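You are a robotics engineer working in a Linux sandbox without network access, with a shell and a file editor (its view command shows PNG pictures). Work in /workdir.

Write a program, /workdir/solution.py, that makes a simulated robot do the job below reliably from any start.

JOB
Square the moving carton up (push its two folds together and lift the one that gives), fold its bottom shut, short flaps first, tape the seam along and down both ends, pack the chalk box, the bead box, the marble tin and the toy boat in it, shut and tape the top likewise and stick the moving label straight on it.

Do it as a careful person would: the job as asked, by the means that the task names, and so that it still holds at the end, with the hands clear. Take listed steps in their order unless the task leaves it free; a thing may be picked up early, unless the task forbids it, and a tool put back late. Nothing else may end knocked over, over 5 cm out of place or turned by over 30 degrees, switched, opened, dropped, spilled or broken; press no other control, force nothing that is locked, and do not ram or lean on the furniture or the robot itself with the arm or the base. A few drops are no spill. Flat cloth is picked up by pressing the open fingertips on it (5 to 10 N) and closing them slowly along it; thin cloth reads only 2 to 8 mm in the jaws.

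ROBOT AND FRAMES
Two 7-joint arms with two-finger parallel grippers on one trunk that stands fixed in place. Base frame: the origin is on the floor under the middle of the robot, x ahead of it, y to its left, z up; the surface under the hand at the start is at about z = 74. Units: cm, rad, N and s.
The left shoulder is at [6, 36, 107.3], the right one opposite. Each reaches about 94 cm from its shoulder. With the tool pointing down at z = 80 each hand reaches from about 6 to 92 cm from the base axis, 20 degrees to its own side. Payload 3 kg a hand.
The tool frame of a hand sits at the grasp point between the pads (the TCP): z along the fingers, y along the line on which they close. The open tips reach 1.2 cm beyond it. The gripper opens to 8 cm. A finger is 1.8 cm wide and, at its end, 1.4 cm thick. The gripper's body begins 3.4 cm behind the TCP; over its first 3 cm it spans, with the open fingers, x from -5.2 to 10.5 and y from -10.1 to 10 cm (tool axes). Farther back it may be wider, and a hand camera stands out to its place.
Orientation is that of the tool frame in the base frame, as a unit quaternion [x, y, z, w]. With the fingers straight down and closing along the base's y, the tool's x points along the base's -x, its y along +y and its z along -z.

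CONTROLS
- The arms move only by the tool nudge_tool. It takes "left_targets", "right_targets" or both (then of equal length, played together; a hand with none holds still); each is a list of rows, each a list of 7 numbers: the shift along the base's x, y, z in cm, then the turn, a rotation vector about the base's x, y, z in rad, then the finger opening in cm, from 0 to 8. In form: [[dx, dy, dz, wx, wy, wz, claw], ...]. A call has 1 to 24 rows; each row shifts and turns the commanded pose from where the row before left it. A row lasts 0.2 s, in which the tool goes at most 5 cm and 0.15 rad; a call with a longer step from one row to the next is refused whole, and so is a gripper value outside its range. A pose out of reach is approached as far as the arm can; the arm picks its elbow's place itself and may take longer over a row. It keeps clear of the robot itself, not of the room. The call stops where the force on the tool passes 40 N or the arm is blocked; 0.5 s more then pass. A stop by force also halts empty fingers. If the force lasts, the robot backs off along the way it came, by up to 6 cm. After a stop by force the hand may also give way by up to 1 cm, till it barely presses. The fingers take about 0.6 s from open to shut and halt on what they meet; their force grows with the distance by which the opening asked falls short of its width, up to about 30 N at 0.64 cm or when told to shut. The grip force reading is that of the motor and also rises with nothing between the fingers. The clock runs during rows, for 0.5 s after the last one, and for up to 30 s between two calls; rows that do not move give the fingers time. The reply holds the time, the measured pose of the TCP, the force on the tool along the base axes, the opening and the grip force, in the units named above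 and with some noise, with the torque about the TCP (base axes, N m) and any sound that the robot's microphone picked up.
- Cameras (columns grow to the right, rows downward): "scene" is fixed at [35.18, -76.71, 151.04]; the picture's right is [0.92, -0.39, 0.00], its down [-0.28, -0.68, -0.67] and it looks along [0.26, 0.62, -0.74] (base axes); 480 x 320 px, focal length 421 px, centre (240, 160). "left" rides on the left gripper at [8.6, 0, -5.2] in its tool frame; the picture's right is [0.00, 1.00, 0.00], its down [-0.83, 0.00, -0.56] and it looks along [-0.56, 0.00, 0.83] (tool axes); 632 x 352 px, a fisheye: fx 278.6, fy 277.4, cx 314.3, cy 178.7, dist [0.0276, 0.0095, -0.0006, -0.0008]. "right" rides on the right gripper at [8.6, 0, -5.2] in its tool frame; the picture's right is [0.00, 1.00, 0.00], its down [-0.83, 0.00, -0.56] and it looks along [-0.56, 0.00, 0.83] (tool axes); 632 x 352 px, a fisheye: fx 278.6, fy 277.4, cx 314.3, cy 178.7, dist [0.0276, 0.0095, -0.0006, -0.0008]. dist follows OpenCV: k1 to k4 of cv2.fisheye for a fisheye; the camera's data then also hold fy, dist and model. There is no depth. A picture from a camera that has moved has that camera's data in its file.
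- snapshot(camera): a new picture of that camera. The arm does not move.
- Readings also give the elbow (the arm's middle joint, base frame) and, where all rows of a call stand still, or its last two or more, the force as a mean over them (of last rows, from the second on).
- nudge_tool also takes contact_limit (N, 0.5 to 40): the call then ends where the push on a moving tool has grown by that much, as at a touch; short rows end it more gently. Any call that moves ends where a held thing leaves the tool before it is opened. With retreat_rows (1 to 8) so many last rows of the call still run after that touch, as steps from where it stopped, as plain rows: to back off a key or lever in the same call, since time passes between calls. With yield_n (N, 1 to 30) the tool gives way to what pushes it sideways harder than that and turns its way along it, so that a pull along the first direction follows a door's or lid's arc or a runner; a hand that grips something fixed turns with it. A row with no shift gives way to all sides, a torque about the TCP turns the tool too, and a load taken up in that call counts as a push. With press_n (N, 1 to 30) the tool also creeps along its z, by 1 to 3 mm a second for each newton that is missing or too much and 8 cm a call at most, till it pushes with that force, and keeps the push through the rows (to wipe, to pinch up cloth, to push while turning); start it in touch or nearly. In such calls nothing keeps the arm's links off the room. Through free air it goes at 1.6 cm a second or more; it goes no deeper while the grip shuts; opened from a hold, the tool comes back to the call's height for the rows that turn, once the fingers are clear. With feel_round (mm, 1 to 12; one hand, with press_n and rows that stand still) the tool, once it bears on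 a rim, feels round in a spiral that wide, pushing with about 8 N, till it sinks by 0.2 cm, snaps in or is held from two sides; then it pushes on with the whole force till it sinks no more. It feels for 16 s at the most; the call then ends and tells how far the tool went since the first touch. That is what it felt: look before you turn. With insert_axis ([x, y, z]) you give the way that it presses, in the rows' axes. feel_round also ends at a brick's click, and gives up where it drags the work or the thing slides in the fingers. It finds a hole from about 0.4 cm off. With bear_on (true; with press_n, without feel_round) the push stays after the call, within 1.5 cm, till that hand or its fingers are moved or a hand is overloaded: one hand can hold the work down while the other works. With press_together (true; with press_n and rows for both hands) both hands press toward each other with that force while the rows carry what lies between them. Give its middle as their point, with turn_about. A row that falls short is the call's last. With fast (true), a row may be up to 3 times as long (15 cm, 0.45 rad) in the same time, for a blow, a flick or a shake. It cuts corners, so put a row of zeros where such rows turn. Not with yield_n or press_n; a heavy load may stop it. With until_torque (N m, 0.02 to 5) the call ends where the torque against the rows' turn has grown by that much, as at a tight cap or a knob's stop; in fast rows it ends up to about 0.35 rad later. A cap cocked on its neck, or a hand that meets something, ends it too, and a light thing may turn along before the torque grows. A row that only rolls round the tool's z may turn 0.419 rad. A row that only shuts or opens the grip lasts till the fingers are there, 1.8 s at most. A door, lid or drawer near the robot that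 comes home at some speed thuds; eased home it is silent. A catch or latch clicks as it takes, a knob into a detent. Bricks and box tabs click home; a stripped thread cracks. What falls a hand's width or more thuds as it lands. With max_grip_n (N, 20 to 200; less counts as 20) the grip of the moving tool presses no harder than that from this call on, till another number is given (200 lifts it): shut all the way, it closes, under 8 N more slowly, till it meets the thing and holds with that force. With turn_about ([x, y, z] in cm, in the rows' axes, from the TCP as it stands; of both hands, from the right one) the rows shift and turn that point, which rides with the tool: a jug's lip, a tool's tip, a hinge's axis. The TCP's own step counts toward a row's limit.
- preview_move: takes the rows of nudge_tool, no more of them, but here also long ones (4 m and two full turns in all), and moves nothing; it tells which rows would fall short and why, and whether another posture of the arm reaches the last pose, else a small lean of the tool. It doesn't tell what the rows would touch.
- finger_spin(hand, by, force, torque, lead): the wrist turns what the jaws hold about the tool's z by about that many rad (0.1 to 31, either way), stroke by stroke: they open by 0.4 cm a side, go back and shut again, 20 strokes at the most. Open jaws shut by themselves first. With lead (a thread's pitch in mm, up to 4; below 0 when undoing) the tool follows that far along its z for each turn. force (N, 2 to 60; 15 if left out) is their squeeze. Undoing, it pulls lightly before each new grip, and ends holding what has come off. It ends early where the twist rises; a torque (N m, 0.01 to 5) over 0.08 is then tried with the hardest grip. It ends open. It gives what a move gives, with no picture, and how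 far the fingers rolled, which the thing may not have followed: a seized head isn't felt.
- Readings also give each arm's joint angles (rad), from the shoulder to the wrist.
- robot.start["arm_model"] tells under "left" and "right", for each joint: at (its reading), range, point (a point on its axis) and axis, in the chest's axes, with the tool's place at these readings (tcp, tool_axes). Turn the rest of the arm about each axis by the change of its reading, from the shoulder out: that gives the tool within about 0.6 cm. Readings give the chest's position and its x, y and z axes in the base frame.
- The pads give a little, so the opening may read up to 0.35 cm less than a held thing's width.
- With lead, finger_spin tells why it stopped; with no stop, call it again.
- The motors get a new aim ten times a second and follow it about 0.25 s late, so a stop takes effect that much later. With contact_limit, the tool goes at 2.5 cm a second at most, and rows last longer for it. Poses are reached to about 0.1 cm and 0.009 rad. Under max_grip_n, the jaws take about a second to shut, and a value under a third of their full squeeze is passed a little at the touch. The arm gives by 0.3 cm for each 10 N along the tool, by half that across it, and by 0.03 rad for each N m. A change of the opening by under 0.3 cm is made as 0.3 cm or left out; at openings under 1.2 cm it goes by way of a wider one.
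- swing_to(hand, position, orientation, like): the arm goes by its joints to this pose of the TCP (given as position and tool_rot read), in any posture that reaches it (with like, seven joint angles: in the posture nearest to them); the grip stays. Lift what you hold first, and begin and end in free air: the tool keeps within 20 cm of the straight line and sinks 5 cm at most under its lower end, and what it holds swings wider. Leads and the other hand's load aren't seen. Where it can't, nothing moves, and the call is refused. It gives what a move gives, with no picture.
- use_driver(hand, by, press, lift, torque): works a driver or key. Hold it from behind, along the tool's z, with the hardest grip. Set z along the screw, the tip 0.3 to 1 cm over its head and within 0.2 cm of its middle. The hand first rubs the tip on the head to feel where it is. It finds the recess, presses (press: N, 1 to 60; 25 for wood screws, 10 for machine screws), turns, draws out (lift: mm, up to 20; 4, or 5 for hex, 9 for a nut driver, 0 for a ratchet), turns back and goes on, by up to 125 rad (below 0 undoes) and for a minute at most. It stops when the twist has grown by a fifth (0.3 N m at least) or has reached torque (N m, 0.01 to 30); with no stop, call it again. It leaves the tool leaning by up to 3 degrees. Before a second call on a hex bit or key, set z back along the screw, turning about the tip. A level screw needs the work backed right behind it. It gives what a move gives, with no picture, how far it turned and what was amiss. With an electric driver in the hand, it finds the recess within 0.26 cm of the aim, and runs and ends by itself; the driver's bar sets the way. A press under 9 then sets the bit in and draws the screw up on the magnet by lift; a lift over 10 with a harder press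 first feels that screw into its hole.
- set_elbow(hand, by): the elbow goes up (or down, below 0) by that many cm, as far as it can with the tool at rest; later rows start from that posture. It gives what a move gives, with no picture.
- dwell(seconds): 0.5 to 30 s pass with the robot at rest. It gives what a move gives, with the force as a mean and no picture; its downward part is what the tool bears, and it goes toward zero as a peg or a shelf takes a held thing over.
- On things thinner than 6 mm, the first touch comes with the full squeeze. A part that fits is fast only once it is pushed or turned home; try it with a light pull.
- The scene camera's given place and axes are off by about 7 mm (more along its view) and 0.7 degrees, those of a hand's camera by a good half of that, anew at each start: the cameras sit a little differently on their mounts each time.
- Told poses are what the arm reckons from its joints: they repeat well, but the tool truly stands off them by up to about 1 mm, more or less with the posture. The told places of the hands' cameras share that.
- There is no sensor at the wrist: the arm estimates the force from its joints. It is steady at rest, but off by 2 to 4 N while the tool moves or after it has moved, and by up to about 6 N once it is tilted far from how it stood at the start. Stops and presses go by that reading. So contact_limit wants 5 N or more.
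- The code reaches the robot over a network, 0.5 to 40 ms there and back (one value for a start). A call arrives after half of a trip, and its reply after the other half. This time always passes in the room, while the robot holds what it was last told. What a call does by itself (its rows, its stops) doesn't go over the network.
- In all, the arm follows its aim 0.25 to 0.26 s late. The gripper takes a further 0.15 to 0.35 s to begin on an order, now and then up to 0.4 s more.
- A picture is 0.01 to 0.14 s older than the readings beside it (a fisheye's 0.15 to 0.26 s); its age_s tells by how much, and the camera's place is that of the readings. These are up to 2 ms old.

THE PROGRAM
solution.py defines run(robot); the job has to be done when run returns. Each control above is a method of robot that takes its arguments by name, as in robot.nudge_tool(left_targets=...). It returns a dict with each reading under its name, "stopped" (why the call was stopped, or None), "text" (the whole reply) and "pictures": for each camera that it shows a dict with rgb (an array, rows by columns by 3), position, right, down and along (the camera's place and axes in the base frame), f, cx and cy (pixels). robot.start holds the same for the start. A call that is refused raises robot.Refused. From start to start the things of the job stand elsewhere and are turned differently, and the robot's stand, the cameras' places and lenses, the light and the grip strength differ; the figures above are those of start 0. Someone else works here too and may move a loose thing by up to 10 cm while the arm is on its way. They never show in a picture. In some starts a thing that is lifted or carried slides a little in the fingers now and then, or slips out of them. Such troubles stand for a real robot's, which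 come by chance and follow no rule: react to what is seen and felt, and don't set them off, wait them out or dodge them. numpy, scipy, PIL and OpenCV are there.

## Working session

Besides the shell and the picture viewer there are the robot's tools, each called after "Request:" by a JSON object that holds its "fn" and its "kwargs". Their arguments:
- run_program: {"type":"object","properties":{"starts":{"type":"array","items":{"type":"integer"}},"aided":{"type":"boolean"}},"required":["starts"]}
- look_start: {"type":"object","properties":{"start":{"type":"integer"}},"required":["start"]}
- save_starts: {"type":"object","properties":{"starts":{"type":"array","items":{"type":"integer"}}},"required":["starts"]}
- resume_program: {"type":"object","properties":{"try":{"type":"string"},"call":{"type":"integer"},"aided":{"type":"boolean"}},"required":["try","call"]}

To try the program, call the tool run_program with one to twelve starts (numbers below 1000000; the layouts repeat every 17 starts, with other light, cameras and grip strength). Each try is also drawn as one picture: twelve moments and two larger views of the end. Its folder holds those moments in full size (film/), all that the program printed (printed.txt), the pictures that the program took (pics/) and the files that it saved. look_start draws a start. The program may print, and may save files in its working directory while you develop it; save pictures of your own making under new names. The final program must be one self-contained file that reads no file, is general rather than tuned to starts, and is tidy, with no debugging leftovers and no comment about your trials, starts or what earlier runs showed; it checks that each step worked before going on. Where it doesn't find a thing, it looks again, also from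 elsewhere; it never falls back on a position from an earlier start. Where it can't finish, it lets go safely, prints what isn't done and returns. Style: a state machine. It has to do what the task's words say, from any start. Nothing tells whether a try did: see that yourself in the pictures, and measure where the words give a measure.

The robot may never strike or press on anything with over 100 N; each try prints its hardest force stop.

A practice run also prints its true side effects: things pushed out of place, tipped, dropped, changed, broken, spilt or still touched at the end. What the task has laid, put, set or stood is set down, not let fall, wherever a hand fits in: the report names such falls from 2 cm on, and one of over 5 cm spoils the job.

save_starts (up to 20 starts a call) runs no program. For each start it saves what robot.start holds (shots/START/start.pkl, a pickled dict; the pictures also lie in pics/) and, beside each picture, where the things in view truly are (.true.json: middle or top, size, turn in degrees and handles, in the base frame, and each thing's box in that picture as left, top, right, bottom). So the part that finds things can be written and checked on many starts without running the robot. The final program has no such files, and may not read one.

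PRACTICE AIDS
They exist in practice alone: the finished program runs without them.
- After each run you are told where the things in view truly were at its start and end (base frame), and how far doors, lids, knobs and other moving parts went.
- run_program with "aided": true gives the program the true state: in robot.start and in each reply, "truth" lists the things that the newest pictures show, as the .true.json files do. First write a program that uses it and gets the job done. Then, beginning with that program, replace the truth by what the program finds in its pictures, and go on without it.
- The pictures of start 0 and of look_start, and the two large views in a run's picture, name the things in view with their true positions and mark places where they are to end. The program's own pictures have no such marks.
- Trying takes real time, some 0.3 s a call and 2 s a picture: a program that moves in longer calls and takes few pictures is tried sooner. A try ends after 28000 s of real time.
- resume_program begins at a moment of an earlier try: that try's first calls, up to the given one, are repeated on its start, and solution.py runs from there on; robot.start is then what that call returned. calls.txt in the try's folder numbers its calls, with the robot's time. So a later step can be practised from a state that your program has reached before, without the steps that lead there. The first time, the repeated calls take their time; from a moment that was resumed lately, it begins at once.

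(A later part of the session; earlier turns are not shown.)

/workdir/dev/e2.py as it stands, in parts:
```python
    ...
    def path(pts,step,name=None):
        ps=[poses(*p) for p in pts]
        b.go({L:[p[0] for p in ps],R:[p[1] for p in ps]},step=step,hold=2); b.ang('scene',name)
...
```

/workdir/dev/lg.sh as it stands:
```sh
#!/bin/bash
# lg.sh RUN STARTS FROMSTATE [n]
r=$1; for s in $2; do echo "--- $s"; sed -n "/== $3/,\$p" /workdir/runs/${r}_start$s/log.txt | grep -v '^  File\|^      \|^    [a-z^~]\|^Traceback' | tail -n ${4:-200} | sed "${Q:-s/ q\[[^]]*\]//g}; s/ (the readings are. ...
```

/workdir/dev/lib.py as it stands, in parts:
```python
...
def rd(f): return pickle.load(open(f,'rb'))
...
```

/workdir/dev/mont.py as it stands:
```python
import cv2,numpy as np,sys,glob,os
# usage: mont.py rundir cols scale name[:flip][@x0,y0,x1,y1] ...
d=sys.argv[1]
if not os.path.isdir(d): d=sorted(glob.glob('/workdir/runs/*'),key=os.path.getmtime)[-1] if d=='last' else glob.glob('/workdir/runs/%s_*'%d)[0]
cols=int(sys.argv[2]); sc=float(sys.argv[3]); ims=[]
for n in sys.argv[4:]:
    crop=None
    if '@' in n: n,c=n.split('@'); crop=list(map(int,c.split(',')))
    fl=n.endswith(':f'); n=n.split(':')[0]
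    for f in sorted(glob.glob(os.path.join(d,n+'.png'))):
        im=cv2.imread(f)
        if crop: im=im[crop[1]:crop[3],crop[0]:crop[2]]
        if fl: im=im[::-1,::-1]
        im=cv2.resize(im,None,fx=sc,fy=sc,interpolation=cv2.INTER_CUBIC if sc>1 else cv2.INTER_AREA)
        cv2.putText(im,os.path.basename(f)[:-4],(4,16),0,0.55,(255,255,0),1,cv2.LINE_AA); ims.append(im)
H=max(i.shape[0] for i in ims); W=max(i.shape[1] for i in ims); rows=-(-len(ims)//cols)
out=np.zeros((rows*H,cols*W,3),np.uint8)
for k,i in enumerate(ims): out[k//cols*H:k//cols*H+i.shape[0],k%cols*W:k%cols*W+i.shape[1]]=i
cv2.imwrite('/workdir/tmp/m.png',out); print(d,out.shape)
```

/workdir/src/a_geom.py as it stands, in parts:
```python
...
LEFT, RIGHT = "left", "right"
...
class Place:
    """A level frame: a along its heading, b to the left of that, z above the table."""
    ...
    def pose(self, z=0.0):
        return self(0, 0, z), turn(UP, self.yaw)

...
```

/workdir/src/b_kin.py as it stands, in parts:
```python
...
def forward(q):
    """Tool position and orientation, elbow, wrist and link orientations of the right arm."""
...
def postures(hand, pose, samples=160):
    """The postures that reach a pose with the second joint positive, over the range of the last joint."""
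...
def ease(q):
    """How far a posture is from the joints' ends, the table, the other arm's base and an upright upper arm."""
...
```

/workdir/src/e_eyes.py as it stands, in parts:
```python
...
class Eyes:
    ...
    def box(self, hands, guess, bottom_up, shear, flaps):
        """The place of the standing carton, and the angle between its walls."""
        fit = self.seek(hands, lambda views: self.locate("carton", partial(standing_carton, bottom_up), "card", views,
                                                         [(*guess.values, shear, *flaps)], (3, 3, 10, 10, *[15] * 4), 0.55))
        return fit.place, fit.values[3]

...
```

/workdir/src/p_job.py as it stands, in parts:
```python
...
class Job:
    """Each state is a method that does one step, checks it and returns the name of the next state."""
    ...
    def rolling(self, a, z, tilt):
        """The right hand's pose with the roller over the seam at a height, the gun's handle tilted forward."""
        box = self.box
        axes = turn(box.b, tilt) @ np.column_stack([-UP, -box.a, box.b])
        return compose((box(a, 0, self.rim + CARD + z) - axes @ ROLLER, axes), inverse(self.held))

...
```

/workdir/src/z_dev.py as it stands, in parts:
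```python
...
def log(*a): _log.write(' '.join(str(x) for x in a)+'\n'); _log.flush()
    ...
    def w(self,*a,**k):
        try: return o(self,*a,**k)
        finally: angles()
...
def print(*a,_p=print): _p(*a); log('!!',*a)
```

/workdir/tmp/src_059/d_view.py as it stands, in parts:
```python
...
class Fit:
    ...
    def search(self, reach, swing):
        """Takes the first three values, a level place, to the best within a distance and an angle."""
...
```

```bash
cd /workdir && ls runs/061_start43/film; Q='s/xx//' W=220 bash dev/lg.sh 061 43 'tape 34' 22 | head -12;  python3 - <<'E'
import cv2,glob,numpy as np
ims=[cv2.imread(sorted(glob.glob('/workdir/runs/061_start%d/film/*'%s))[k]) for s,k in((43,-1),(43,-2),(44,-1),(47,-1))]
print([i.shape for i in ims]); ims=[cv2.resize(i,(720,480)) for i in ims]
cv2.imwrite('/workdir/tmp/m.png',np.vstack([np.hstack(ims[:2]),np.hstack(ims[2:])]))
E
```

```text
00_0s.png
01_24s.png
02_52s.png
03_85s.png
04_112s.png
05_140s.png
06_174s.png
07_216s.png
08_270s.png
09_359s.png
10_448s.png
11_530s.png
--- 43
[(400, 640, 3), (400, 640, 3), (400, 640, 3), (400, 640, 3)]
```

View /workdir/tmp/m.png

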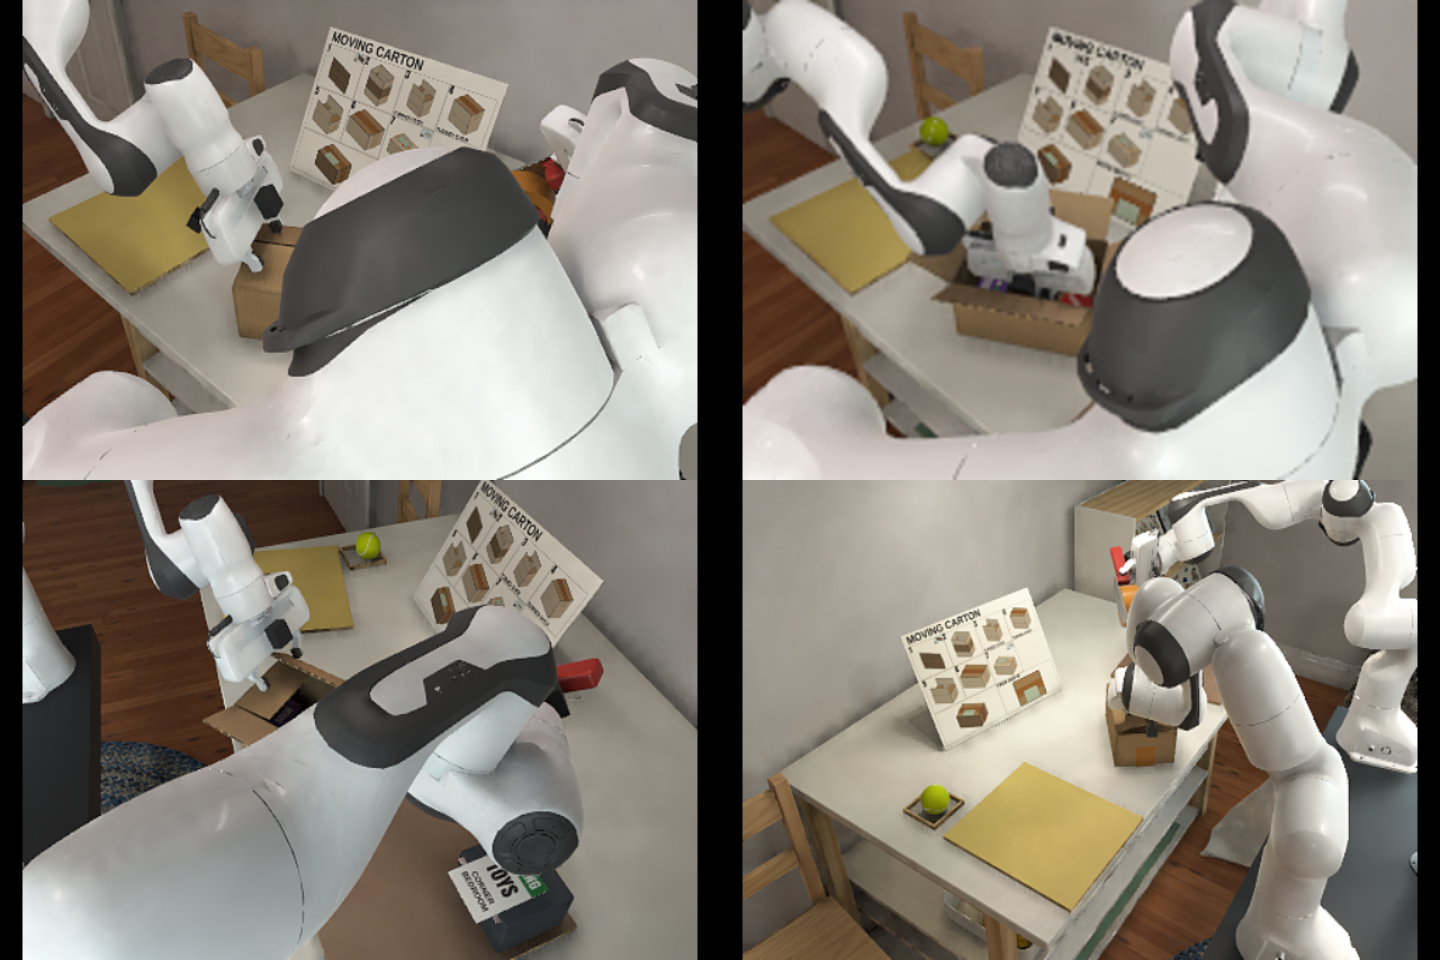

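```bash
cd /workdir && cat > tmp/t3.py <<'E'
exec(open('/workdir/dev/lib.py').read())
import re
def job(run,state,k=0):
    ck=rd(sorted(glob.glob('runs/%s/ck_*_%s.pkl'%(run,state)))[k]); un=lambda v:Place(*v[1:]) if isinstance(v,tuple) and len(v)==4 and isinstance(v[0],str) else {k:un(x) for k,x in v.items()} if isinstance(v,dict) else v
    j=Job.__new__(Job); j.__dict__.update(un(ck['job'])); j.boards=un(ck['eyes'])['boards']; j.ck=ck; return j
if __name__=='__main__':
  for s in (43,44,45,47):
    j=job('061_start%d'%s,'tape',1); f=j.ck['truth']['label feeder']
    L=[l for l in open('runs/061_start%d/log.txt'%s) if 'force on the tool passed' in l][0]; q=np.array(re.search(r'q\[(.*?)\]',L).group(1).split(),float)
    tcp,ax,el,wr,_=forward(q); print(s,'box',np.array(j.box.values),'feeder',f['centre'],f['size'],'q',q,'tcp',tcp,'wrist',wr,'elbow',el)
    P=j.rolling(-17,-5.2,-53); Q=postures(RIGHT,P,60); w=forward(Q)[3]; e=ease(Q); print('  target',P[0],'z',P[1][:,2]*10)
    for i in np.argsort(Q[:,6])[::3]:
        if e[i]>-0.1: print('    ',Q[i],w[i],forward(Q[i])[2],'%.2f'%e[i])
E
python3 tmp/t3.py; sed -n '/^def job/,/return j/p' tmp/t3.py >> dev/lib.py
```

```text
43 box [ 57.6 -12.  120.5] feeder [69.5, -53.0, 78.8] [12.0, 11.8, 7.5] q [-1.2  1.1  1.1  1.9  0.7  0.5 -1.1] tcp [ 73.7 -41.4  89.2] wrist [ 57.5 -52.2 100.4] elbow [ 23.7 -61.2 118.3]
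  target [ 75.1 -41.8  88.6] z [ 5.5  7.8 -2.9]
     [-0.8  0.8  0.6  1.8  1.3  0.8 -1.4] [ 59.9 -53.  100.9] [ 28.2 -53.2 124.1] 0.72
     [-1.1  1.   0.9  1.8  1.   0.6 -1.3] [ 59.3 -52.8 100.4] [ 26.1 -58.1 120.6] 0.74
     [ 0.7  1.3 -1.2  1.9  2.5  1.9 -1.1] [ 58.2 -52.5  99.1] [ 35.6 -23.1 112.1] 0.30
     [ 0.7  1.5 -1.3  1.9  2.7  2.  -1. ] [ 57.8 -52.5  98.3] [ 35.4 -21.7 108.2] 0.20
     [-1.3  1.4  1.2  1.9  0.2  0.4 -0.8] [ 57.  -52.5  96.8] [ 22.  -64.3 110.2] 0.34
     [-1.4  1.6  1.3  1.9 -0.2  0.4 -0.5] [ 56.4 -52.9  94.4] [ 20.6 -65.1 105. ] 0.16
44 box [ 56.5  -1.2 127.9] feeder [75.5, -40.2, 78.8] [12.0, 11.8, 7.5] q [-1.   1.2  1.1  1.8  0.8  0.4 -1.2] tcp [ 77.2 -32.4  87.3] wrist [ 61.4 -43.9  98.4] elbow [ 28.8 -58.  115.3]
  target [ 77.3 -28.4  88.3] z [ 4.7  8.4 -2.8]
     [-0.7  1.   0.8  1.7  1.2  0.6 -1.4] [ 63.2 -41.2 100.3] [ 31.4 -51.2 121.1] 0.78
     [-0.9  1.1  1.   1.8  1.   0.5 -1.3] [ 62.6 -41.   99.7] [ 30.6 -54.8 117.8] 0.63
     [ 0.8  1.3 -1.2  1.8  2.5  1.8 -1.1] [ 61.5 -40.9  98.4] [ 32.9 -18.4 113.2] 0.15
     [ 0.9  1.4 -1.3  1.8  2.7  1.8 -1. ] [ 61.1 -40.8  97.7] [ 32.3 -16.8 109.4] 0.09
     [-1.1  1.4  1.3  1.8  0.2  0.3 -0.8] [ 60.3 -40.9  96.1] [ 28.3 -59.9 108.6] 0.28
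     [-1.1  1.6  1.3  1.8 -0.2  0.3 -0.5] [ 59.8 -41.4  93.7] [ 27.2 -60.7 104.2] 0.13
45 box [ 58.2 -10.3 120.1] feeder [71.3, -52.2, 78.8] [12.0, 11.8, 7.5] q [-1.2  1.1  1.1  1.9  0.7  0.4 -1.2] tcp [ 74.4 -43.4  88.5] wrist [ 57.5 -52.2 100.4] elbow [ 23.7 -61.2 118.3]
  target [ 75.6 -40.1  88.6] z [ 5.7  7.7 -2.9]
     [-0.9  0.9  0.8  1.8  1.2  0.7 -1.4] [ 60.1 -51.  100.7] [ 27.7 -55.1 122.5] 0.80
     [-1.1  1.1  1.   1.8  1.   0.5 -1.3] [ 59.6 -50.8 100.1] [ 26.1 -58.8 119.2] 0.68
     [ 0.7  1.3 -1.2  1.9  2.5  1.9 -1.1] [ 58.5 -50.5  98.8] [ 35.1 -22.2 112.6] 0.27
     [ 0.7  1.5 -1.3  1.9  2.7  1.9 -1. ] [ 58.1 -50.5  98.1] [ 34.8 -20.7 108.8] 0.19
     [-1.3  1.4  1.2  1.9  0.2  0.3 -0.8] [ 57.3 -50.5  96.6] [ 22.8 -63.9 109.5] 0.31
     [-1.3  1.6  1.3  1.9 -0.2  0.3 -0.5] [ 56.7 -50.9  94.1] [ 21.5 -64.7 104.8] 0.15
47 box [ 58.7  -4.7 127.8] feeder [75.0, -48.7, 78.8] [12.0, 11.8, 7.5] q [-0.8  1.1  1.   1.6  0.7  0.6 -1.1] tcp [ 81.2 -28.1  92. ] wrist [ 66.3 -41.5 102.3] elbow [ 32.  -52.8 117.7]
  target [ 79.7 -31.7  88.3] z [ 4.7  8.4 -2.8]
     [-0.7  1.   0.8  1.6  1.1  0.7 -1.3] [ 65.2 -44.4  99.9] [ 32.1 -51.1 119.9] 0.75
     [-0.9  1.1  1.   1.7  0.9  0.6 -1.2] [ 64.6 -44.3  99.2] [ 31.1 -54.5 117. ] 0.62
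     [ 0.7  1.4 -1.3  1.7  2.6  1.8 -1. ] [ 63.6 -44.2  97.8] [ 34.6 -20.4 109.3] 0.21
     [-1.   1.4  1.2  1.7  0.4  0.4 -0.9] [ 63.2 -44.3  97.1] [ 29.3 -58.6 110.8] 0.37
     [-1.1  1.6  1.3  1.7 -0.1  0.4 -0.6] [ 62.4 -44.6  94.7] [ 28.  -60.1 105.6] 0.18
```

```bash
cd /workdir && cat > dev/seg.sh <<'E'
#!/bin/bash
# seg.sh RUN START STATE K [NSTATES]: the K-th visit of a state
awk -v s=$3 -v k=$4 -v m=${5:-1} '/^==/{if(p&&++c>=m)exit; if($2==s&&++n==k&&!p){p=1;c=0}} p' /workdir/runs/$1_start$2/log.txt | grep -v '^  File\|^      \|^Traceback' | sed "${Q:-s/ q\[[^]]*\]//g}; s/ (the readings are.*//; s/, approached as far as the arm can//; s/; the commanded pose.*//" | cut -c1-${W:-170}
E
chmod +x dev/seg.sh; dev/seg.sh 061 43 fold_long 2; dev/seg.sh 061 44 check_open 3 4 | head -42;  dev/seg.sh 059 39 fold_long 2 | tail -5
```

```text
== fold_long 319 466s
#322 469s L[72.6 -3.7 99.6] F[-0.5 -3.3 -3.0] o0.0 R[53.9 -13.7 99.6] F[-0.9 0.2 -0.7] o8.0 
#323 470s L[72.7 -3.8 87.7] F[2.9 -2.7 0.1] o0.0 R[53.8 -13.7 89.6] F[-0.2 -0.7 -0.3] o8.0 
#324 472s R[53.9 -13.7 85.3] F[2.3 0.3 2.7] o8.0 
#325 476s L[60.7 -10.0 88.2] F[4.6 0.5 0.1] o0.0 
#326 479s R[45.7 -25.4 87.6] F[-0.4 -0.1 -0.4] o0.0 
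#327 480s L[60.2 -10.4 86.3] F[-3.0 -2.2 5.4] o0.0 
#328 486s R[58.1 -18.9 86.2] F[1.4 1.1 5.4] o0.0 
#329 488s L[60.1 -1.3 99.0] F[2.0 -1.5 -4.0] o0.0 
#331 490s L[55.4 -4.2 99.2] F[3.1 -3.6 -3.9] o8.0 
#332 491s L[55.3 -4.3 93.8] F[-0.2 -2.0 -2.4] o8.0 
#333 493s L[54.1 -4.9 87.3] F[4.7 -0.4 0.6] o8.0 
#334 495s L[53.8 -5.0 86.1] F[-0.7 -3.3 5.4] o8.0 
#335 496s R[60.7 -24.2 98.1] F[-0.3 -0.1 -1.4] o0.0 
#337 499s R[63.7 -23.2 105.8] F[-0.1 -0.7 -0.3] o0.0 
   fit [57.6 -12.0 120.5 92.9 87.9 85.7 88.9 86.9] 0.94
   A bbf=90 btf=84 bw=92 fbf=90 ftf=85 lbf=90 ltf=90 lw=88 rtf=90 ([64.2, -7.3, 79.2], -60.0, 90) [57.6, -11.1, 74.8]
== check_open 366 524s
#369 528s L[50.0 10.4 105.8] F[-1.7 1.4 -0.7] o0.0 R[65.5 -10.6 105.8] F[0.3 -0.2 1.3] o0.0 
   fit [57.6 -0.1 126.3 92.4 -72.7 -60.6 -69.1 -61.6] 0.89
   A btf=-70 bw=93 ftf=-68 ltf=-62 lw=87 rbf=90 rtf=-60 rw=87 ([63.7, 4.7, 79.2], -54.0, 90) [57.5, 0.1, 74.8]
== fold_short 371 528s
#372 530s L[45.4 16.4 87.6] F[-1.9 0.9 0.5] o0.0 R[69.7 -16.6 87.5] F[0.2 -0.1 2.3] o0.0 
#373 535s L[53.5 5.3 84.2] F[-0.3 -2.5 4.8] o0.0 R[61.7 -5.5 84.2] F[-2.7 1.5 5.0] o0.0 
#374 538s L[53.0 6.0 87.5] F[-1.7 0.8 -1.5] o0.0 R[62.2 -6.2 87.5] F[-0.6 -2.5 1.3] o0.0 
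#375 540s L[50.1 10.1 97.5] F[-1.3 0.7 -3.2] o0.0 R[65.2 -10.2 97.5] F[-0.9 -0.5 0.7] o0.0 
== check_open 375 540s
#378 541s L[49.8 10.5 105.8] F[-2.9 2.8 -2.3] o0.0 R[65.4 -10.5 105.8] F[0.5 0.2 0.6] o0.0 
   fit [57.7 -0.1 127.1 92.5 -74.2 57.0 -72.9 57.0] 0.93
   A btf=-70 bw=93 ftf=-68 lbf=90 ltf=55 lw=87 rbf=90 rtf=55 rw=87 ([63.7, 4.7, 79.2], -53.0, 90) [57.5, 0.1, 74.8]
== fold_long 380 541s
#383 545s L[71.3 10.2 99.7] F[-1.6 2.3 -0.8] o0.0 R[54.5 -2.7 99.6] F[0.1 -0.9 1.2] o7.9 
#384 546s L[71.2 10.2 87.7] F[-0.8 2.2 0.4] o0.0 R[54.4 -2.6 89.7] F[-0.3 0.2 1.8] o7.9 
#385 548s R[54.4 -2.6 85.2] F[0.5 -0.2 4.2] o7.9 
#386 552s L[60.5 2.1 88.2] F[1.8 5.2 -0.2] o0.0 
#387 555s R[48.2 -15.5 87.6] F[-0.2 -1.1 3.3] o0.0 
#388 556s L[60.1 1.7 86.5] F[-3.1 1.4 10.5] o0.0 
#389 562s R[59.3 -7.2 86.0] F[-0.7 -0.5 2.5] o0.0 
#390 564s L[58.6 10.6 99.0] F[-2.2 2.2 -0.6] o0.0 
#392 567s L[54.3 7.0 99.3] F[1.4 1.0 -0.2] o8.0 
#393 568s L[54.2 6.9 93.7] F[-1.2 1.1 1.3] o8.0 
#394 570s L[53.1 6.1 87.4] F[2.4 1.7 4.9] o8.0 
#395 572s L[52.9 5.9 86.3] F[-2.3 1.1 11.9] o7.9 
#396 573s R[62.9 -12.0 98.0] F[-1.6 0.0 1.7] o0.0 
#398 576s R[65.8 -10.4 105.8] F[-0.3 -0.6 0.1] o0.0 
   fit [56.5 -1.2 127.9 92.7 90.6 90.1 88.8 85.8] 0.67
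   A bbf=90 btf=-70 bw=93 fbf=90 ftf=78 lbf=90 ltf=89 lw=87 rbf=90 rtf=88 ([62.3, 3.7, 79.2], -52.0, 90) [56.2, -1.0, 74.8]
#249 456s L[53.7 -2.7 86.2] F[-4.6 1.3 8.9] o7.9 
#250 458s R[61.1 -21.6 98.1] F[2.3 -0.7 1.0] o0.0 
#251 461s R[64.0 -20.4 105.8] F[2.1 0.7 0.5] o0.0 
   fit [57.5 -9.2 122.5 92.9 88.8 86.6 89.9 86.4] 0.94
   A bbf=90 btf=87 bw=93 fbf=90 ftf=85 lbf=90 ltf=90 lw=87 rtf=90 ([63.7, -4.7, 79.2], -57.0, 90) [57.3, -8.9, 74.8]
```

```bash
cd /workdir && Q='s/ F\[[^]]*\]//g' W=200 dev/seg.sh 061 44 spread 1 | grep -v 'fit\|  A' | head -24; grep -h -B1 -A2 REFUSED runs/061_start4[67]/log.txt | sed 's/ F\[[^]]*\]//g' | cut -c1-150 | head -20
```

```text
== spread 194 305s
#196 306s sw L[55.2 6.2 103.4] o8.0 q[1.8 -0.1 -1.3 2.4 1.2 0.3 0.1] 
#197 308s sw L[49.8 9.6 105.7] o8.0 q[2.3 0.4 -1.8 2.2 0.4 1.1 -0.7] 
#198 309s L[49.8 9.6 105.7] o0.0 q[2.3 0.4 -1.8 2.2 0.4 1.1 -0.7] 
#199 314s R[66.1 -10.6 105.6] o0.0 q[-0.5 0.7 1.2 1.6 -0.6 1.3 -1.5] 
#202 318s sw L[59.4 6.6 104.1] o0.0 q[1.1 0.4 -0.7 1.7 0.1 1.3 -1.3] 
#203 320s sw L[62.3 2.6 100.1] o0.0 q[0.3 0.5 0.2 1.6 0.3 1.3 -2.1] 
#204 320s L[62.3 2.5 100.2] o0.0 q[0.3 0.5 0.2 1.5 0.3 1.3 -2.1] 
#206 324s sw R[53.6 -3.8 100.1] o0.0 q[-0.9 0.6 1.5 2.3 -1.0 0.6 0.6] 
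#207 325s R[53.6 -3.8 100.2] o0.0 q[-0.9 0.6 1.5 2.3 -1.0 0.6 0.6] 
#209 326s L[62.4 2.5 91.2] o0.0 q[0.3 0.6 0.2 1.6 0.3 1.1 -2.2] R[53.6 -3.7 91.1] o0.0 q[-0.6 0.6 1.1 2.3 -1.2 0.5 0.8] 
#210 330s L[68.0 6.7 83.2] o0.0 q[0.3 0.8 0.1 1.6 0.1 0.9 -2.2] R[48.1 -7.9 83.0] o0.0 q[-0.6 0.7 1.0 2.4 -1.2 0.5 0.8] 
#211 333s L[66.4 5.5 98.9] o0.0 q[0.3 0.6 0.1 1.5 0.2 1.3 -2.2] R[49.6 -6.8 98.9] o0.0 q[-1.1 0.6 1.7 2.4 -0.9 0.7 0.6] 
#213 335s sw L[66.8 6.8 104.6] o0.0 q[-0.4 0.5 0.9 1.8 -0.3 0.9 -1.1] 
REFUSED swing_to it found no way there; nothing moved
#214 336s L[66.8 6.8 105.6] o0.0 q[-0.4 0.5 0.9 1.8 -0.3 0.9 -1.1] 
#215 337s sw L[62.1 8.2 102.9] o0.0 q[-0.7 0.4 1.2 2.1 -0.6 0.7 -0.4] 
REFUSED swing_to it found no way there; nothing moved
#216 338s L[62.1 8.2 103.9] o0.0 q[-0.7 0.4 1.2 2.1 -0.5 0.7 -0.4] 
#217 339s sw L[56.8 10.4 101.6] o0.0 q[-0.9 0.3 1.4 2.2 -0.5 0.8 -0.3] 
REFUSED swing_to it found no way there; nothing moved
#218 340s L[56.8 10.5 102.6] o0.0 q[-0.9 0.3 1.4 2.2 -0.5 0.8 -0.3] 
#219 341s sw L[59.6 3.5 113.7] o0.0 q[-1.0 0.1 1.6 2.0 -0.7 0.7 -0.1] 
REFUSED swing_to it found no way there; nothing moved
#114 179s L[63.4 -4.9 109.6] o0.0 q[-0.2 1.0 1.4 1.2 -1.0 1.6 -1.5] 
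REFUSED swing_to it found no way there; nothing moved
#115 180s R[65.5 -19.6 106.5] o0.0 q[-0.9 0.8 1.4 1.8 -0.8 1.4 -1.4] 
#116 182s sw R[60.6 -20.2 107.5] o0.0 q[-1.1 0.8 1.7 2.0 -0.8 1.3 -0.5] 
--
#362 532s sw R[58.8 -36.4 91.0] o2.2 q[-1.0 0.6 1.2 2.2 1.8 -0.6 1.0] 
REFUSED swing_to it found no way there; nothing moved
#363 534s R[58.7 -36.5 102.1] o2.2 q[-0.8 0.3 0.9 1.9 2.9 -0.6 0.1] 
   fit [0.0 0.1 1.1] 0.51
--
== tape 364 534s
REFUSED swing_to it found no way there; nothing moved
#365 536s R[58.6 -36.3 103.1] o2.2 q[-1.8 0.1 1.9 2.2 2.9 -0.2 -0.1] 
#366 538s sw R[72.4 -34.1 109.2] o2.2 q[-1.3 0.5 1.4 2.1 1.8 0.4 -0.7] 
```

```bash
cd /workdir && dev/seg.sh 061 48 take_gun 1 3 | grep -v '^   fit.*\] 0.[0-9]*$XX' | cut -c1-140 | head -52; echo; dev/seg.sh 061 50 take_gun 1 1 | cut -c1-140
```

```text
== take_gun 140 218s
#142 222s R[59.5 -40.0 102.0] F[0.1 0.6 -1.0] o7.0 
   fit [59.9 -37.8 -4.6] 0.85
   fit [52.2 -37.2 175.3] 0.63
   gun centre [65.0 -36.6 74.0] -4.6
#144 224s R[56.0 -37.4 86.0] F[-0.1 0.3 -0.4] o7.0 
   fit [60.0 -38.0 -4.4] 0.89
   fit [52.3 -37.4 175.6] 0.86
   gun centre [65.1 -36.7 74.0] -4.4
   T red tape gun {'centre': [64.9, -36.5, 78.0], 'yaw': -4.0, 'tilt': 0, 'handles': [[55.4, -37.6, 78.0]]}
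#146 225s R[58.7 -37.7 80.7] F[0.7 0.2 -0.7] o7.0 
#147 226s R[60.1 -37.8 78.0] F[-1.3 -0.2 0.6] o7.0 
#148 228s R[60.1 -37.9 78.0] F[-0.6 -0.6 -0.5] o2.2 
#149 229s R[60.1 -37.8 82.0] F[-0.4 0.7 -5.0] o2.2 
#150 230s sw R[60.0 -38.0 91.2] F[-1.7 0.3 -0.6] o1.5 
#151 231s sw R[60.0 -37.9 91.2] F[-1.7 0.6 -0.6] o0.0 stopped (right hand): the held thing left the tool
!! In take_gun: the right arm was stopped on its way
#152 233s R[60.0 -38.0 104.7] F[-0.6 0.4 -0.9] o0.0 
== take_gun 152 233s
#154 234s R[60.0 -38.0 102.0] F[-1.5 0.5 -0.7] o7.0 
   fit [60.6 -40.9 9.7] 0.28
   fit [51.8 -42.4 182.2] 0.44
#156 235s R[56.0 -35.0 106.0] F[-0.8 0.5 -1.1] o7.0 
   fit [51.4 -42.4 2.1] 0.91
   fit [43.6 -42.7 181.6] 0.75
   gun centre [56.4 -40.6 74.0] 2.1
#158 238s R[47.4 -42.5 86.0] F[-1.2 -0.4 0.2] o7.0 
   fit [51.7 -42.5 1.4] 0.88
   fit [44.0 -42.7 181.2] 0.83
   gun centre [56.7 -40.7 74.0] 1.4
   T red tape gun {'centre': [56.4, -40.6, 78.0], 'yaw': 2.0, 'tilt': 0, 'handles': [[47.1, -42.6, 78.0]]}
#160 240s R[50.3 -42.5 80.6] F[-0.8 0.3 -1.4] o7.0 
#161 241s R[51.6 -42.4 78.0] F[-1.4 -0.3 -0.1] o7.0 
#162 243s R[51.6 -42.4 78.0] F[-2.4 0.7 2.3] o2.2 
#163 244s R[51.6 -42.5 82.0] F[-0.2 0.2 -3.9] o2.2 
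#164 245s sw R[51.6 -42.5 91.0] F[0.3 -0.2 -4.9] o2.2 
#165 246s sw R[51.6 -42.5 102.0] F[-0.2 0.7 -4.3] o2.2 
   fit [0.2 -0.2 1.4] 0.56
   gun err centre [0.4 -0.1 -0.3] handle [0.4 -0.0 0.0]
== tape 166 246s
#167 249s sw R[64.3 -38.5 118.1] F[-2.5 -0.3 -5.5] o2.2 
#168 251s sw R[76.3 -38.9 108.0] F[-1.3 0.3 -4.9] o2.2 
   fit [0.3 -0.2 1.4] 0.62
   gun err centre [0.0 0.5 -0.2] handle [-0.1 0.2 -0.2]
#170 254s R[74.2 -36.0 95.9] F[-1.3 0.6 -5.8] o2.2 
#171 255s R[74.0 -35.8 95.8] F[-1.3 0.6 -5.5] o2.2 
#172 256s R[73.9 -35.6 95.8] F[-0.8 0.6 -5.9] o2.2 
#173 257s R[73.8 -35.3 95.9] F[-1.0 0.8 -5.7] o2.2 
#174 258s R[73.6 -35.1 95.8] F[-0.9 0.9 -5.3] o2.2 
#175 259s R[73.5 -35.0 95.8] F[0.1 -0.7 -4.9] o2.2 
#176 260s R[73.4 -35.0 95.8] F[1.7 -2.9 -4.9] o2.2 heard: rip
#177 262s R[73.4 -34.9 95.9] F[2.9 -4.7 -5.1] o2.2 

== take_gun 92 144s
#94 147s R[57.0 -23.8 102.0] F[0.4 0.3 -1.1] o7.0 
   fit [57.0 -22.0 -0.6] 0.92
   fit [49.2 -21.9 179.5] 0.66
   gun centre [62.0 -20.4 74.0] -0.6
#96 148s R[53.0 -21.9 85.9] F[1.9 -2.0 0.9] o7.0 
   fit [57.1 -22.0 -0.0] 0.84
   fit [49.4 -22.0 179.7] 0.85
   gun centre [44.4 -23.6 74.0] 179.7
   T red tape gun {'centre': [61.8, -20.3, 78.0], 'yaw': 0.0, 'tilt': 0, 'handles': [[52.5, -22.0, 78.0]]}
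#98 154s R[51.0 -21.9 80.6] F[0.9 0.2 1.0] o7.0 
#99 155s R[49.6 -21.8 78.0] F[-1.2 -1.3 3.1] o7.0 
#100 156s R[49.6 -21.8 78.0] F[-0.8 -1.0 2.8] o2.2 
#101 157s R[49.5 -21.9 81.9] F[-0.6 0.4 -2.0] o2.2 
#102 159s sw R[49.4 -21.9 91.0] F[-0.9 0.6 -2.4] o2.2 
#103 160s sw R[49.3 -22.0 102.0] F[0.1 1.3 -4.3] o2.2 
   fit [-0.7 0.7 -0.1] 0.12
!! In take_gun: the tape gun is not seen in the hand
#105 162s R[49.5 -22.0 104.8] F[0.0 -0.4 -3.4] o2.2 
```

```bash
cd /workdir && dev/seg.sh 061 49 take_gun 1 2 | cut -c1-120 | tail -n +8 | head -56
```

```text
   fit [50.5 -33.3 184.4] 0.77
   gun centre [63.0 -30.6 74.0] 4.8
   T red tape gun {'centre': [62.8, -30.6, 78.0], 'yaw': 4.0, 'tilt': 0, 'handles': [[53.6, -33.0, 78.0]]}
#118 180s R[56.6 -32.7 80.6] F[0.8 1.4 -0.3] o7.0 
#119 181s R[58.1 -32.6 78.0] F[2.7 1.9 2.5] o7.0 
#120 183s R[58.1 -32.6 78.0] F[2.4 0.4 -0.5] o2.2 
#121 184s R[58.0 -32.6 82.0] F[1.3 0.1 -7.1] o2.2 
#122 185s sw R[58.1 -32.7 91.0] F[-0.5 2.3 -6.0] o2.2 
#123 186s sw R[58.2 -32.7 102.0] F[1.6 1.8 -6.2] o2.2 
   fit [0.2 0.1 0.6] 0.47
   gun err centre [0.3 -0.1 0.1] handle [0.2 -0.0 0.3]
== tape 124 186s
#125 189s sw R[69.1 -29.4 117.8] F[-1.3 3.0 -9.2] o2.2 
#126 191s sw R[79.4 -33.4 108.0] F[-0.2 2.3 -8.1] o2.2 
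   fit [0.1 0.6 3.2] 0.47
   gun err centre [-0.3 -0.1 -0.0] handle [-0.7 -0.5 -0.1]
#128 194s R[77.5 -30.4 95.7] F[0.4 4.5 -8.5] o2.2 
#129 195s R[77.3 -30.1 95.7] F[0.8 3.8 -8.3] o2.2 
#130 196s R[77.2 -30.0 95.7] F[1.7 4.0 -8.3] o2.2 
#131 197s R[77.0 -29.8 95.7] F[2.3 4.2 -8.6] o2.2 
#132 198s R[76.8 -29.6 95.7] F[1.2 4.3 -8.8] o2.2 
#133 200s R[76.7 -29.5 95.7] F[3.6 2.1 -8.1] o2.2 
#134 201s R[76.6 -29.4 95.7] F[5.8 -0.7 -8.0] o2.2 heard: rip
#135 203s R[77.8 -30.7 95.8] F[-0.4 3.3 -8.9] o2.2 heard: rip
#136 205s sw R[76.8 -30.3 100.3] F[0.3 3.0 -8.9] o2.2 
#137 206s sw R[75.5 -28.8 104.4] F[2.3 3.9 -8.4] o2.2 
#138 207s sw R[73.6 -26.4 107.9] F[-0.9 3.3 -8.7] o2.2 
#139 209s sw R[71.2 -23.5 110.7] F[1.0 2.9 -6.9] o2.2 
#140 210s sw R[68.4 -20.2 112.6] F[-0.1 2.5 -8.0] o2.2 
#141 211s sw R[65.5 -16.7 113.5] F[1.6 2.7 -7.1] o2.2 
#142 212s R[65.5 -16.6 113.2] F[2.1 3.6 -6.8] o2.2 
#143 214s R[65.5 -16.7 113.0] F[0.5 3.5 -7.0] o2.2 
#144 215s R[65.5 -16.7 112.8] F[0.8 2.9 -6.0] o2.2 
#145 216s R[65.6 -16.7 112.5] F[0.8 2.5 -5.8] o2.2 
#146 217s R[65.5 -16.7 112.3] F[1.0 2.2 -2.9] o2.2 heard: rip
#147 218s R[65.6 -16.8 112.0] F[2.2 0.7 -3.4] o2.2 
#148 219s R[65.6 -16.8 111.8] F[3.0 0.3 -4.6] o2.2 
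#149 220s R[65.6 -16.8 111.6] F[3.9 0.1 -2.8] o2.2 
!! In tape: the right hand felt nothing where it should
#150 221s R[65.6 -16.8 111.6] F[3.9 0.1 -2.7] o2.2 
```

```bash
cd /workdir && dev/seg.sh 061 49 fold_long 1 | tail -2; dev/seg.sh 061 48 fold_long 1 | tail -8;  dev/seg.sh 061 48 tape 1 | cut -c1-110 | sed -n '13,32p'; dev/seg.sh 061 46 check_open 2 2 | cut -c1-150
```

```text
   fit [57.3 -7.1 129.8 87.9 87.6 90.0 87.7 90.0] 0.92
   A bbf=85 btf=4 bw=93 fbf=88 lbf=90 lw=87 rbf=90 rw=87 ([51.2, -11.2, 86.6], -51.0, 90) [57.2, -6.4, 91.1]
#133 209s L[55.1 -2.6 106.4] F[-1.1 2.2 0.8] o8.0 
#134 210s L[55.1 -2.7 100.9] F[0.0 0.7 0.5] o8.0 
#135 212s L[53.9 -3.4 94.5] F[2.6 2.7 3.9] o8.0 
#136 214s L[53.7 -3.5 93.5] F[-2.5 0.4 13.7] o8.0 
#137 215s R[62.2 -22.2 105.2] F[-0.9 1.4 -0.5] o0.0 
#139 218s R[65.2 -20.8 105.7] F[-0.3 0.4 0.0] o0.0 
   fit [56.7 -10.5 124.9 87.4 89.7 86.1 89.3 90.1] 0.94
   A bbf=81 btf=3 bw=93 fbf=88 lbf=90 lw=87 rbf=90 rw=87 ([50.2, -14.6, 86.6], -55.0, 90) [56.5, -10.1, 91.1]
#177 262s R[73.4 -34.9 95.9] F[2.9 -4.7 -5.1] o2.2 
#178 264s R[74.4 -36.2 95.8] F[-1.2 0.8 -6.0] o2.2 heard: rip
#179 266s sw R[73.9 -35.6 100.3] F[-1.6 1.7 -6.7] o2.2 
#180 267s sw R[72.7 -33.8 104.4] F[-1.5 1.3 -6.1] o2.2 
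#181 268s sw R[71.1 -31.4 108.0] F[-0.1 -1.5 -5.6] o2.2 
#182 269s sw R[69.0 -28.3 110.8] F[0.0 -2.2 -6.3] o2.2 
#183 271s sw R[66.5 -24.8 112.6] F[-0.4 -1.7 -8.0] o2.2 
#184 272s sw R[63.8 -21.0 113.5] F[0.3 -1.9 -6.4] o2.2 
#185 273s R[63.8 -21.1 113.3] F[-0.3 -1.5 -5.9] o2.2 
#186 274s R[63.8 -21.0 113.1] F[1.0 -2.2 -5.2] o2.2 
#187 275s R[63.8 -21.0 112.8] F[0.5 -1.5 -5.6] o2.2 
#188 276s R[63.8 -21.0 112.6] F[0.8 -1.5 -5.6] o2.2 
#189 278s R[63.8 -21.0 112.3] F[0.3 -1.1 -5.0] o2.2 
#190 279s R[63.8 -21.0 112.1] F[0.6 -1.4 -4.2] o2.2 
#191 280s R[63.8 -21.1 112.0] F[0.5 -1.1 -0.9] o2.2 
#192 281s R[63.8 -21.0 111.9] F[1.2 -2.1 4.6] o2.2 
#193 284s R[57.2 -11.5 111.6] F[0.8 -5.1 -4.0] o3.1 
#194 287s L[62.1 0.6 97.0] F[-0.7 -0.2 0.7] o6.0 heard: snap
#195 291s R[47.9 1.9 111.2] F[-1.2 1.4 -5.9] o2.2 
#196 294s R[38.6 15.2 99.3] F[-4.6 -1.5 -1.3] o2.2 
== check_open 86 141s
#89 142s L[50.9 2.1 105.7] F[-1.4 -0.4 1.0] o0.0 R[65.4 -19.6 105.6] F[-0.3 -0.2 -0.1] o0.0 
   fit [58.1 -8.8 124.2 86.1 -24.8 57.0 -24.1 57.0] 0.96
   A bbf=-24 bw=94 fbf=-24 lbf=57 lw=86 rbf=57 rw=86 ([51.5, -12.6, 86.6], -56.0, 90) [57.8, -8.3, 91.1]
== fold_long 91 142s
#94 145s L[69.7 -0.8 109.8] F[-1.2 1.6 1.3] o0.0 R[54.7 -11.3 106.8] F[-0.5 -0.9 -0.2] o8.0 
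#95 147s L[69.6 -0.8 97.9] F[-1.0 0.1 1.4] o0.0 R[54.7 -11.2 96.9] F[-1.4 -0.5 -0.6] o8.0 
#96 148s R[54.9 -11.1 93.5] F[-0.2 -2.9 27.9] o7.9 
#97 152s L[60.9 -6.8 95.6] F[4.0 2.8 3.6] o0.0 
#98 155s R[50.2 -22.2 97.9] F[-0.9 -1.0 2.5] o0.0 
#99 157s L[60.6 -7.0 93.4] F[1.0 -0.6 3.2] o0.0 
#100 161s R[59.3 -16.0 93.4] F[0.3 1.2 4.5] o0.0 
#101 163s L[59.3 1.8 106.3] F[-1.5 0.3 0.9] o0.0 
#103 166s L[54.9 -1.6 106.5] F[-0.8 0.3 1.0] o8.0 
#104 167s L[54.9 -1.6 101.0] F[0.1 0.7 1.4] o8.0 
#105 169s L[53.6 -2.4 95.8] F[-0.4 7.5 32.5] o8.0 
#106 170s L[53.6 -2.5 95.9] F[-0.4 0.5 9.2] o8.0 stopped in row 3 (left hand): the force on the tool passed its limit at 42 N
!! In fold_long: a move ended early (stopped in row 3 (left hand): the force on the tool passed its limit at 42 N
#107 172s L[52.6 -0.6 104.5] F[-0.5 0.5 1.9] o8.0 R[57.3 -17.2 104.6] F[-1.2 -0.3 -0.8] o0.0 
```

```bash
cd /workdir && dev/seg.sh 061 46 check_open 3 2 | cut -c1-150 | head -32; ls runs/061_start46/*check_open*png runs/061_start46/film; python3 dev/mont.py runs/061_start46 2 1 '1[1-3]*check_open*'
```

```text
== check_open 107 172s
#110 176s L[50.8 2.0 105.5] F[0.5 -0.7 0.9] o0.0 R[65.6 -19.5 105.6] F[-1.9 -0.3 0.1] o0.0 
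   fit [56.8 -9.8 122.4 89.4 42.0 57.1 42.0 57.6] 0.09
   fit [56.7 -9.9 125.7 86.5 42.0 57.0 42.0 58.3] 0.08
   fit [51.7 -13.0 124.2 87.6 42.2 53.9 39.3 60.6] 0.69
   A bbf=24 bw=92 fbf=-24 lbf=78 lw=88 rbf=88 rw=88 ([45.0, -16.9, 86.6], -56.0, 90) [51.4, -12.6, 91.1]
== fold_long 112 176s
#114 179s L[63.4 -4.9 109.6] F[-1.2 1.1 1.4] o0.0 
REFUSED swing_to it found no way there; nothing moved
#115 180s R[65.5 -19.6 106.5] F[-0.7 -0.5 -1.6] o0.0 
#116 182s sw R[60.6 -20.2 107.5] F[-1.2 -1.3 -1.2] o0.0 
#117 184s sw R[48.1 -15.4 106.8] F[-0.6 -0.1 0.4] o0.0 
#118 186s R[48.1 -15.4 107.0] F[-1.0 -0.4 -0.1] o8.0 
#120 191s L[54.9 -10.7 95.8] F[3.4 11.7 16.4] o0.0 
#121 194s R[43.5 -26.4 98.4] F[-8.9 -6.1 16.3] o0.0 
#122 195s L[54.5 -11.0 93.6] F[-1.8 3.7 10.6] o0.0 
#123 197s R[48.9 -22.6 100.4] F[-2.5 -4.3 11.7] o0.0 stopped in row 8 (right hand): the force on the tool passed its limit at 46 N
!! In fold_long: a move ended early (stopped in row 8 (right hand): the force on the tool passed its limit at 46 N
#124 199s L[56.5 -9.8 104.8] F[-1.0 -0.4 1.1] o0.0 R[48.4 -22.8 104.9] F[-1.4 0.2 -0.3] o0.0 
runs/061_start46/081_check_open_l.png
runs/061_start46/082_check_open_r.png
runs/061_start46/090_check_open_l.png
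runs/061_start46/091_check_open_r.png
runs/061_start46/111_check_open_l.png
runs/061_start46/112_check_open_r.png
runs/061_start46/128_check_open_l.png
runs/061_start46/129_check_open_r.png

runs/061_start46/film:
00_0s.png
01_24s.png
02_42s.png
03_66s.png
04_91s.png
05_111s.png
06_147s.png
07_176s.png
08_221s.png
09_273s.png
10_322s.png
11_387s.png
runs/061_start46 (704, 1264, 3)
```

View /workdir/tmp/m.png

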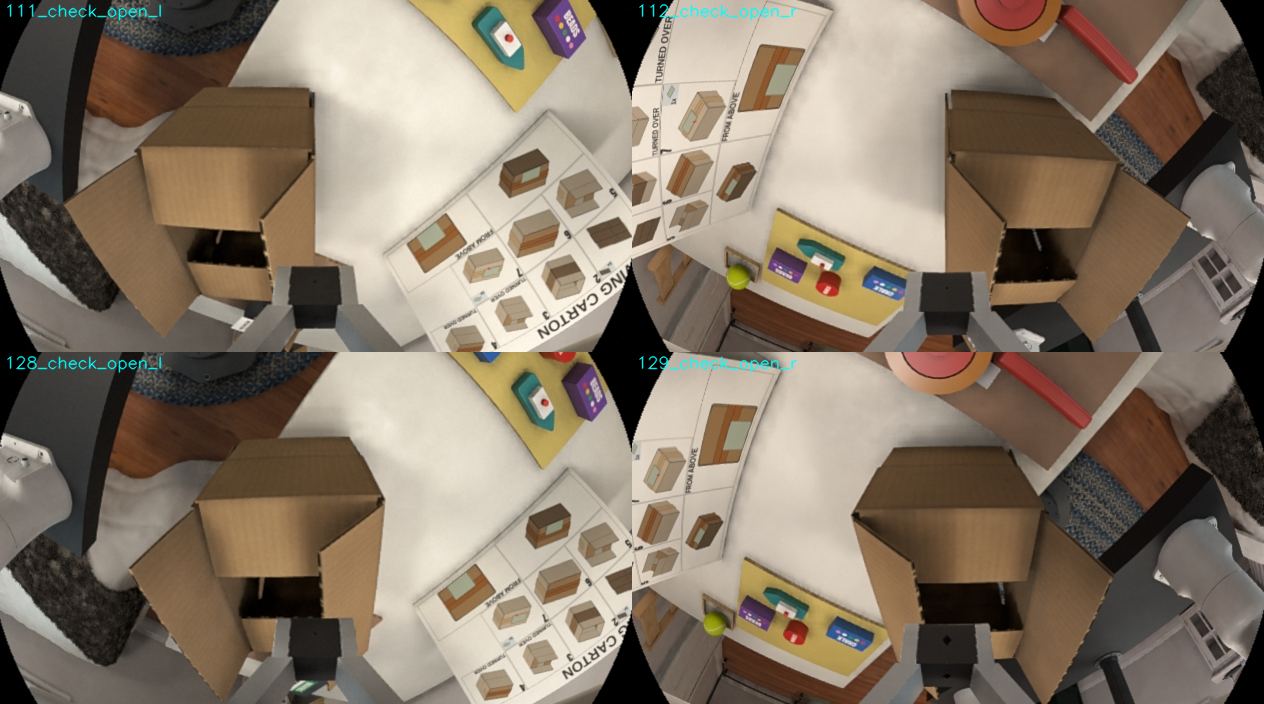

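```bash
cd /workdir && cat > dev/moved.py <<'E'
exec(open('/workdir/dev/lib.py').read())
for d in sorted(glob.glob('/workdir/runs/%s_start*'%sys.argv[1])):
    last={}; out=[]
    for f in sorted(glob.glob(d+'/[0-9]*.pkl'),key=lambda f:int(os.path.basename(f).split('_')[0])):
        n=os.path.basename(f)[:-4]
        for t in rd(f)['truth'] or []:
            k=t['name']
            if 'centre' not in t or 'carton ' in k: continue
            c=np.array(t['centre'])
            if k in last:
                dd=c-last[k][0]
                if np.linalg.norm(dd[:2])>2.5 and abs(dd[2])<0.3 and not('carton' in k and ('flat' in n+last[k][1] or 'open_up' in n+last[k][1])) and not ('gun' in k and c[2]>80): out.append('%s %s->%s d%s yaw %s->%s'%(k,last[k][1],n,dd[:2],last[k][2],t['yaw']))
            last[k]=(c,n,t['yaw'])
    print(os.path.basename(d),*out,sep='\n   ')
E
python3 dev/moved.py 061; dev/seg.sh 061 43 take_toy 3 2 | grep -v fit | cut -c1-130 | head -18
```

```text
061_start43
   moving carton 063_square_r->073_check_open_l d[ 1.8 -3.2] yaw -60.0->-59.0
   marble tin 259_take_toy_l->267_take_toy_l d[5.5 4.6] yaw -92.0->-92.0
061_start44
   moving carton 067_square_r->077_check_open_l d[ 2.  -3.8] yaw -51.0->-51.0
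   marble tin 320_take_toy_l->328_take_toy_l d[2.5 4.5] yaw 170.0->170.0
061_start45
   chalk box 014_survey_r->030_check_flat_l d[0.  2.8] yaw -3.0->-5.0
   marble tin 014_survey_r->030_check_flat_l d[0.3 2.5] yaw -90.0->-92.0
   small yellow play board 008_survey_r->043_open_up_l d[0.3 2.6] yaw -90.0->-92.0
   moving carton 061_square_r->071_check_open_l d[ 1.4 -2.5] yaw -59.0->-59.0
061_start46
   moving carton 071_square_r->081_check_open_l d[ 1.5 -3.6] yaw -57.0->-57.0
   moving carton 091_check_open_r->111_check_open_l d[-6.5 -4.3] yaw -56.0->-56.0
061_start47
   moving carton 073_square_r->083_check_open_l d[ 1.4 -3.5] yaw -54.0->-53.0
061_start48
   moving carton 101_square_r->111_check_open_l d[ 1.1 -4.6] yaw -58.0->-57.0
   red tape gun 145_take_gun_r->159_take_gun_r d[-8.5 -4.1] yaw -4.0->2.0
061_start49
   chalk box 018_survey_r->033_check_flat_l d[0.9 2.4] yaw -89.0->-91.0
   moving carton 073_square_r->083_check_open_l d[ 1.6 -3.3] yaw -55.0->-55.0
061_start50
   chalk box 027_check_flat_r->039_open_up_l d[-1.6  9.6] yaw -3.0->-5.0
   moving carton 053_square_r->063_check_open_l d[ 1.6 -2.4] yaw -48.0->-48.0
== take_toy 251 387s
#253 388s R[69.9 -35.7 101.0] F[-0.6 -0.6 0.4] o0.0 
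#254 391s sw L[57.3 27.1 106.0] F[3.0 -1.9 -2.9] o5.7 
#255 392s L[57.4 27.1 106.0] F[1.7 -2.6 -3.4] o8.0 
   toy [58.5 27.6 44.9]
   T marble tin {'centre': [58.6, 27.7, 76.8], 'yaw': -92.0, 'tilt': 0}
#258 394s L[58.5 27.4 90.5] F[2.8 -0.8 -2.6] o7.4 
   toy [58.5 27.4 -81.1]
   T marble tin {'centre': [58.6, 27.7, 76.8], 'yaw': -92.0, 'tilt': 0}
#260 396s L[58.6 27.4 80.5] F[1.5 -1.2 -1.2] o7.4 
#261 397s L[58.6 27.4 78.5] F[1.3 -2.3 -0.4] o7.4 
#262 399s L[58.5 27.4 78.5] F[1.8 -1.5 -2.3] o0.0 
!! In take_toy: the marble tin is not between the fingers
#263 402s L[57.9 26.8 104.8] F[0.6 -1.4 -2.3] o0.0 
== take_toy 263 402s
#266 404s L[57.4 27.0 106.2] F[0.8 -3.5 -3.2] o8.0 R[69.9 -35.7 101.1] F[-0.2 1.3 -0.5] o0.0 
   toy [64.0 32.1 -60.3]
   T marble tin {'centre': [64.1, 32.3, 76.8], 'yaw': -92.0, 'tilt': 0}
```

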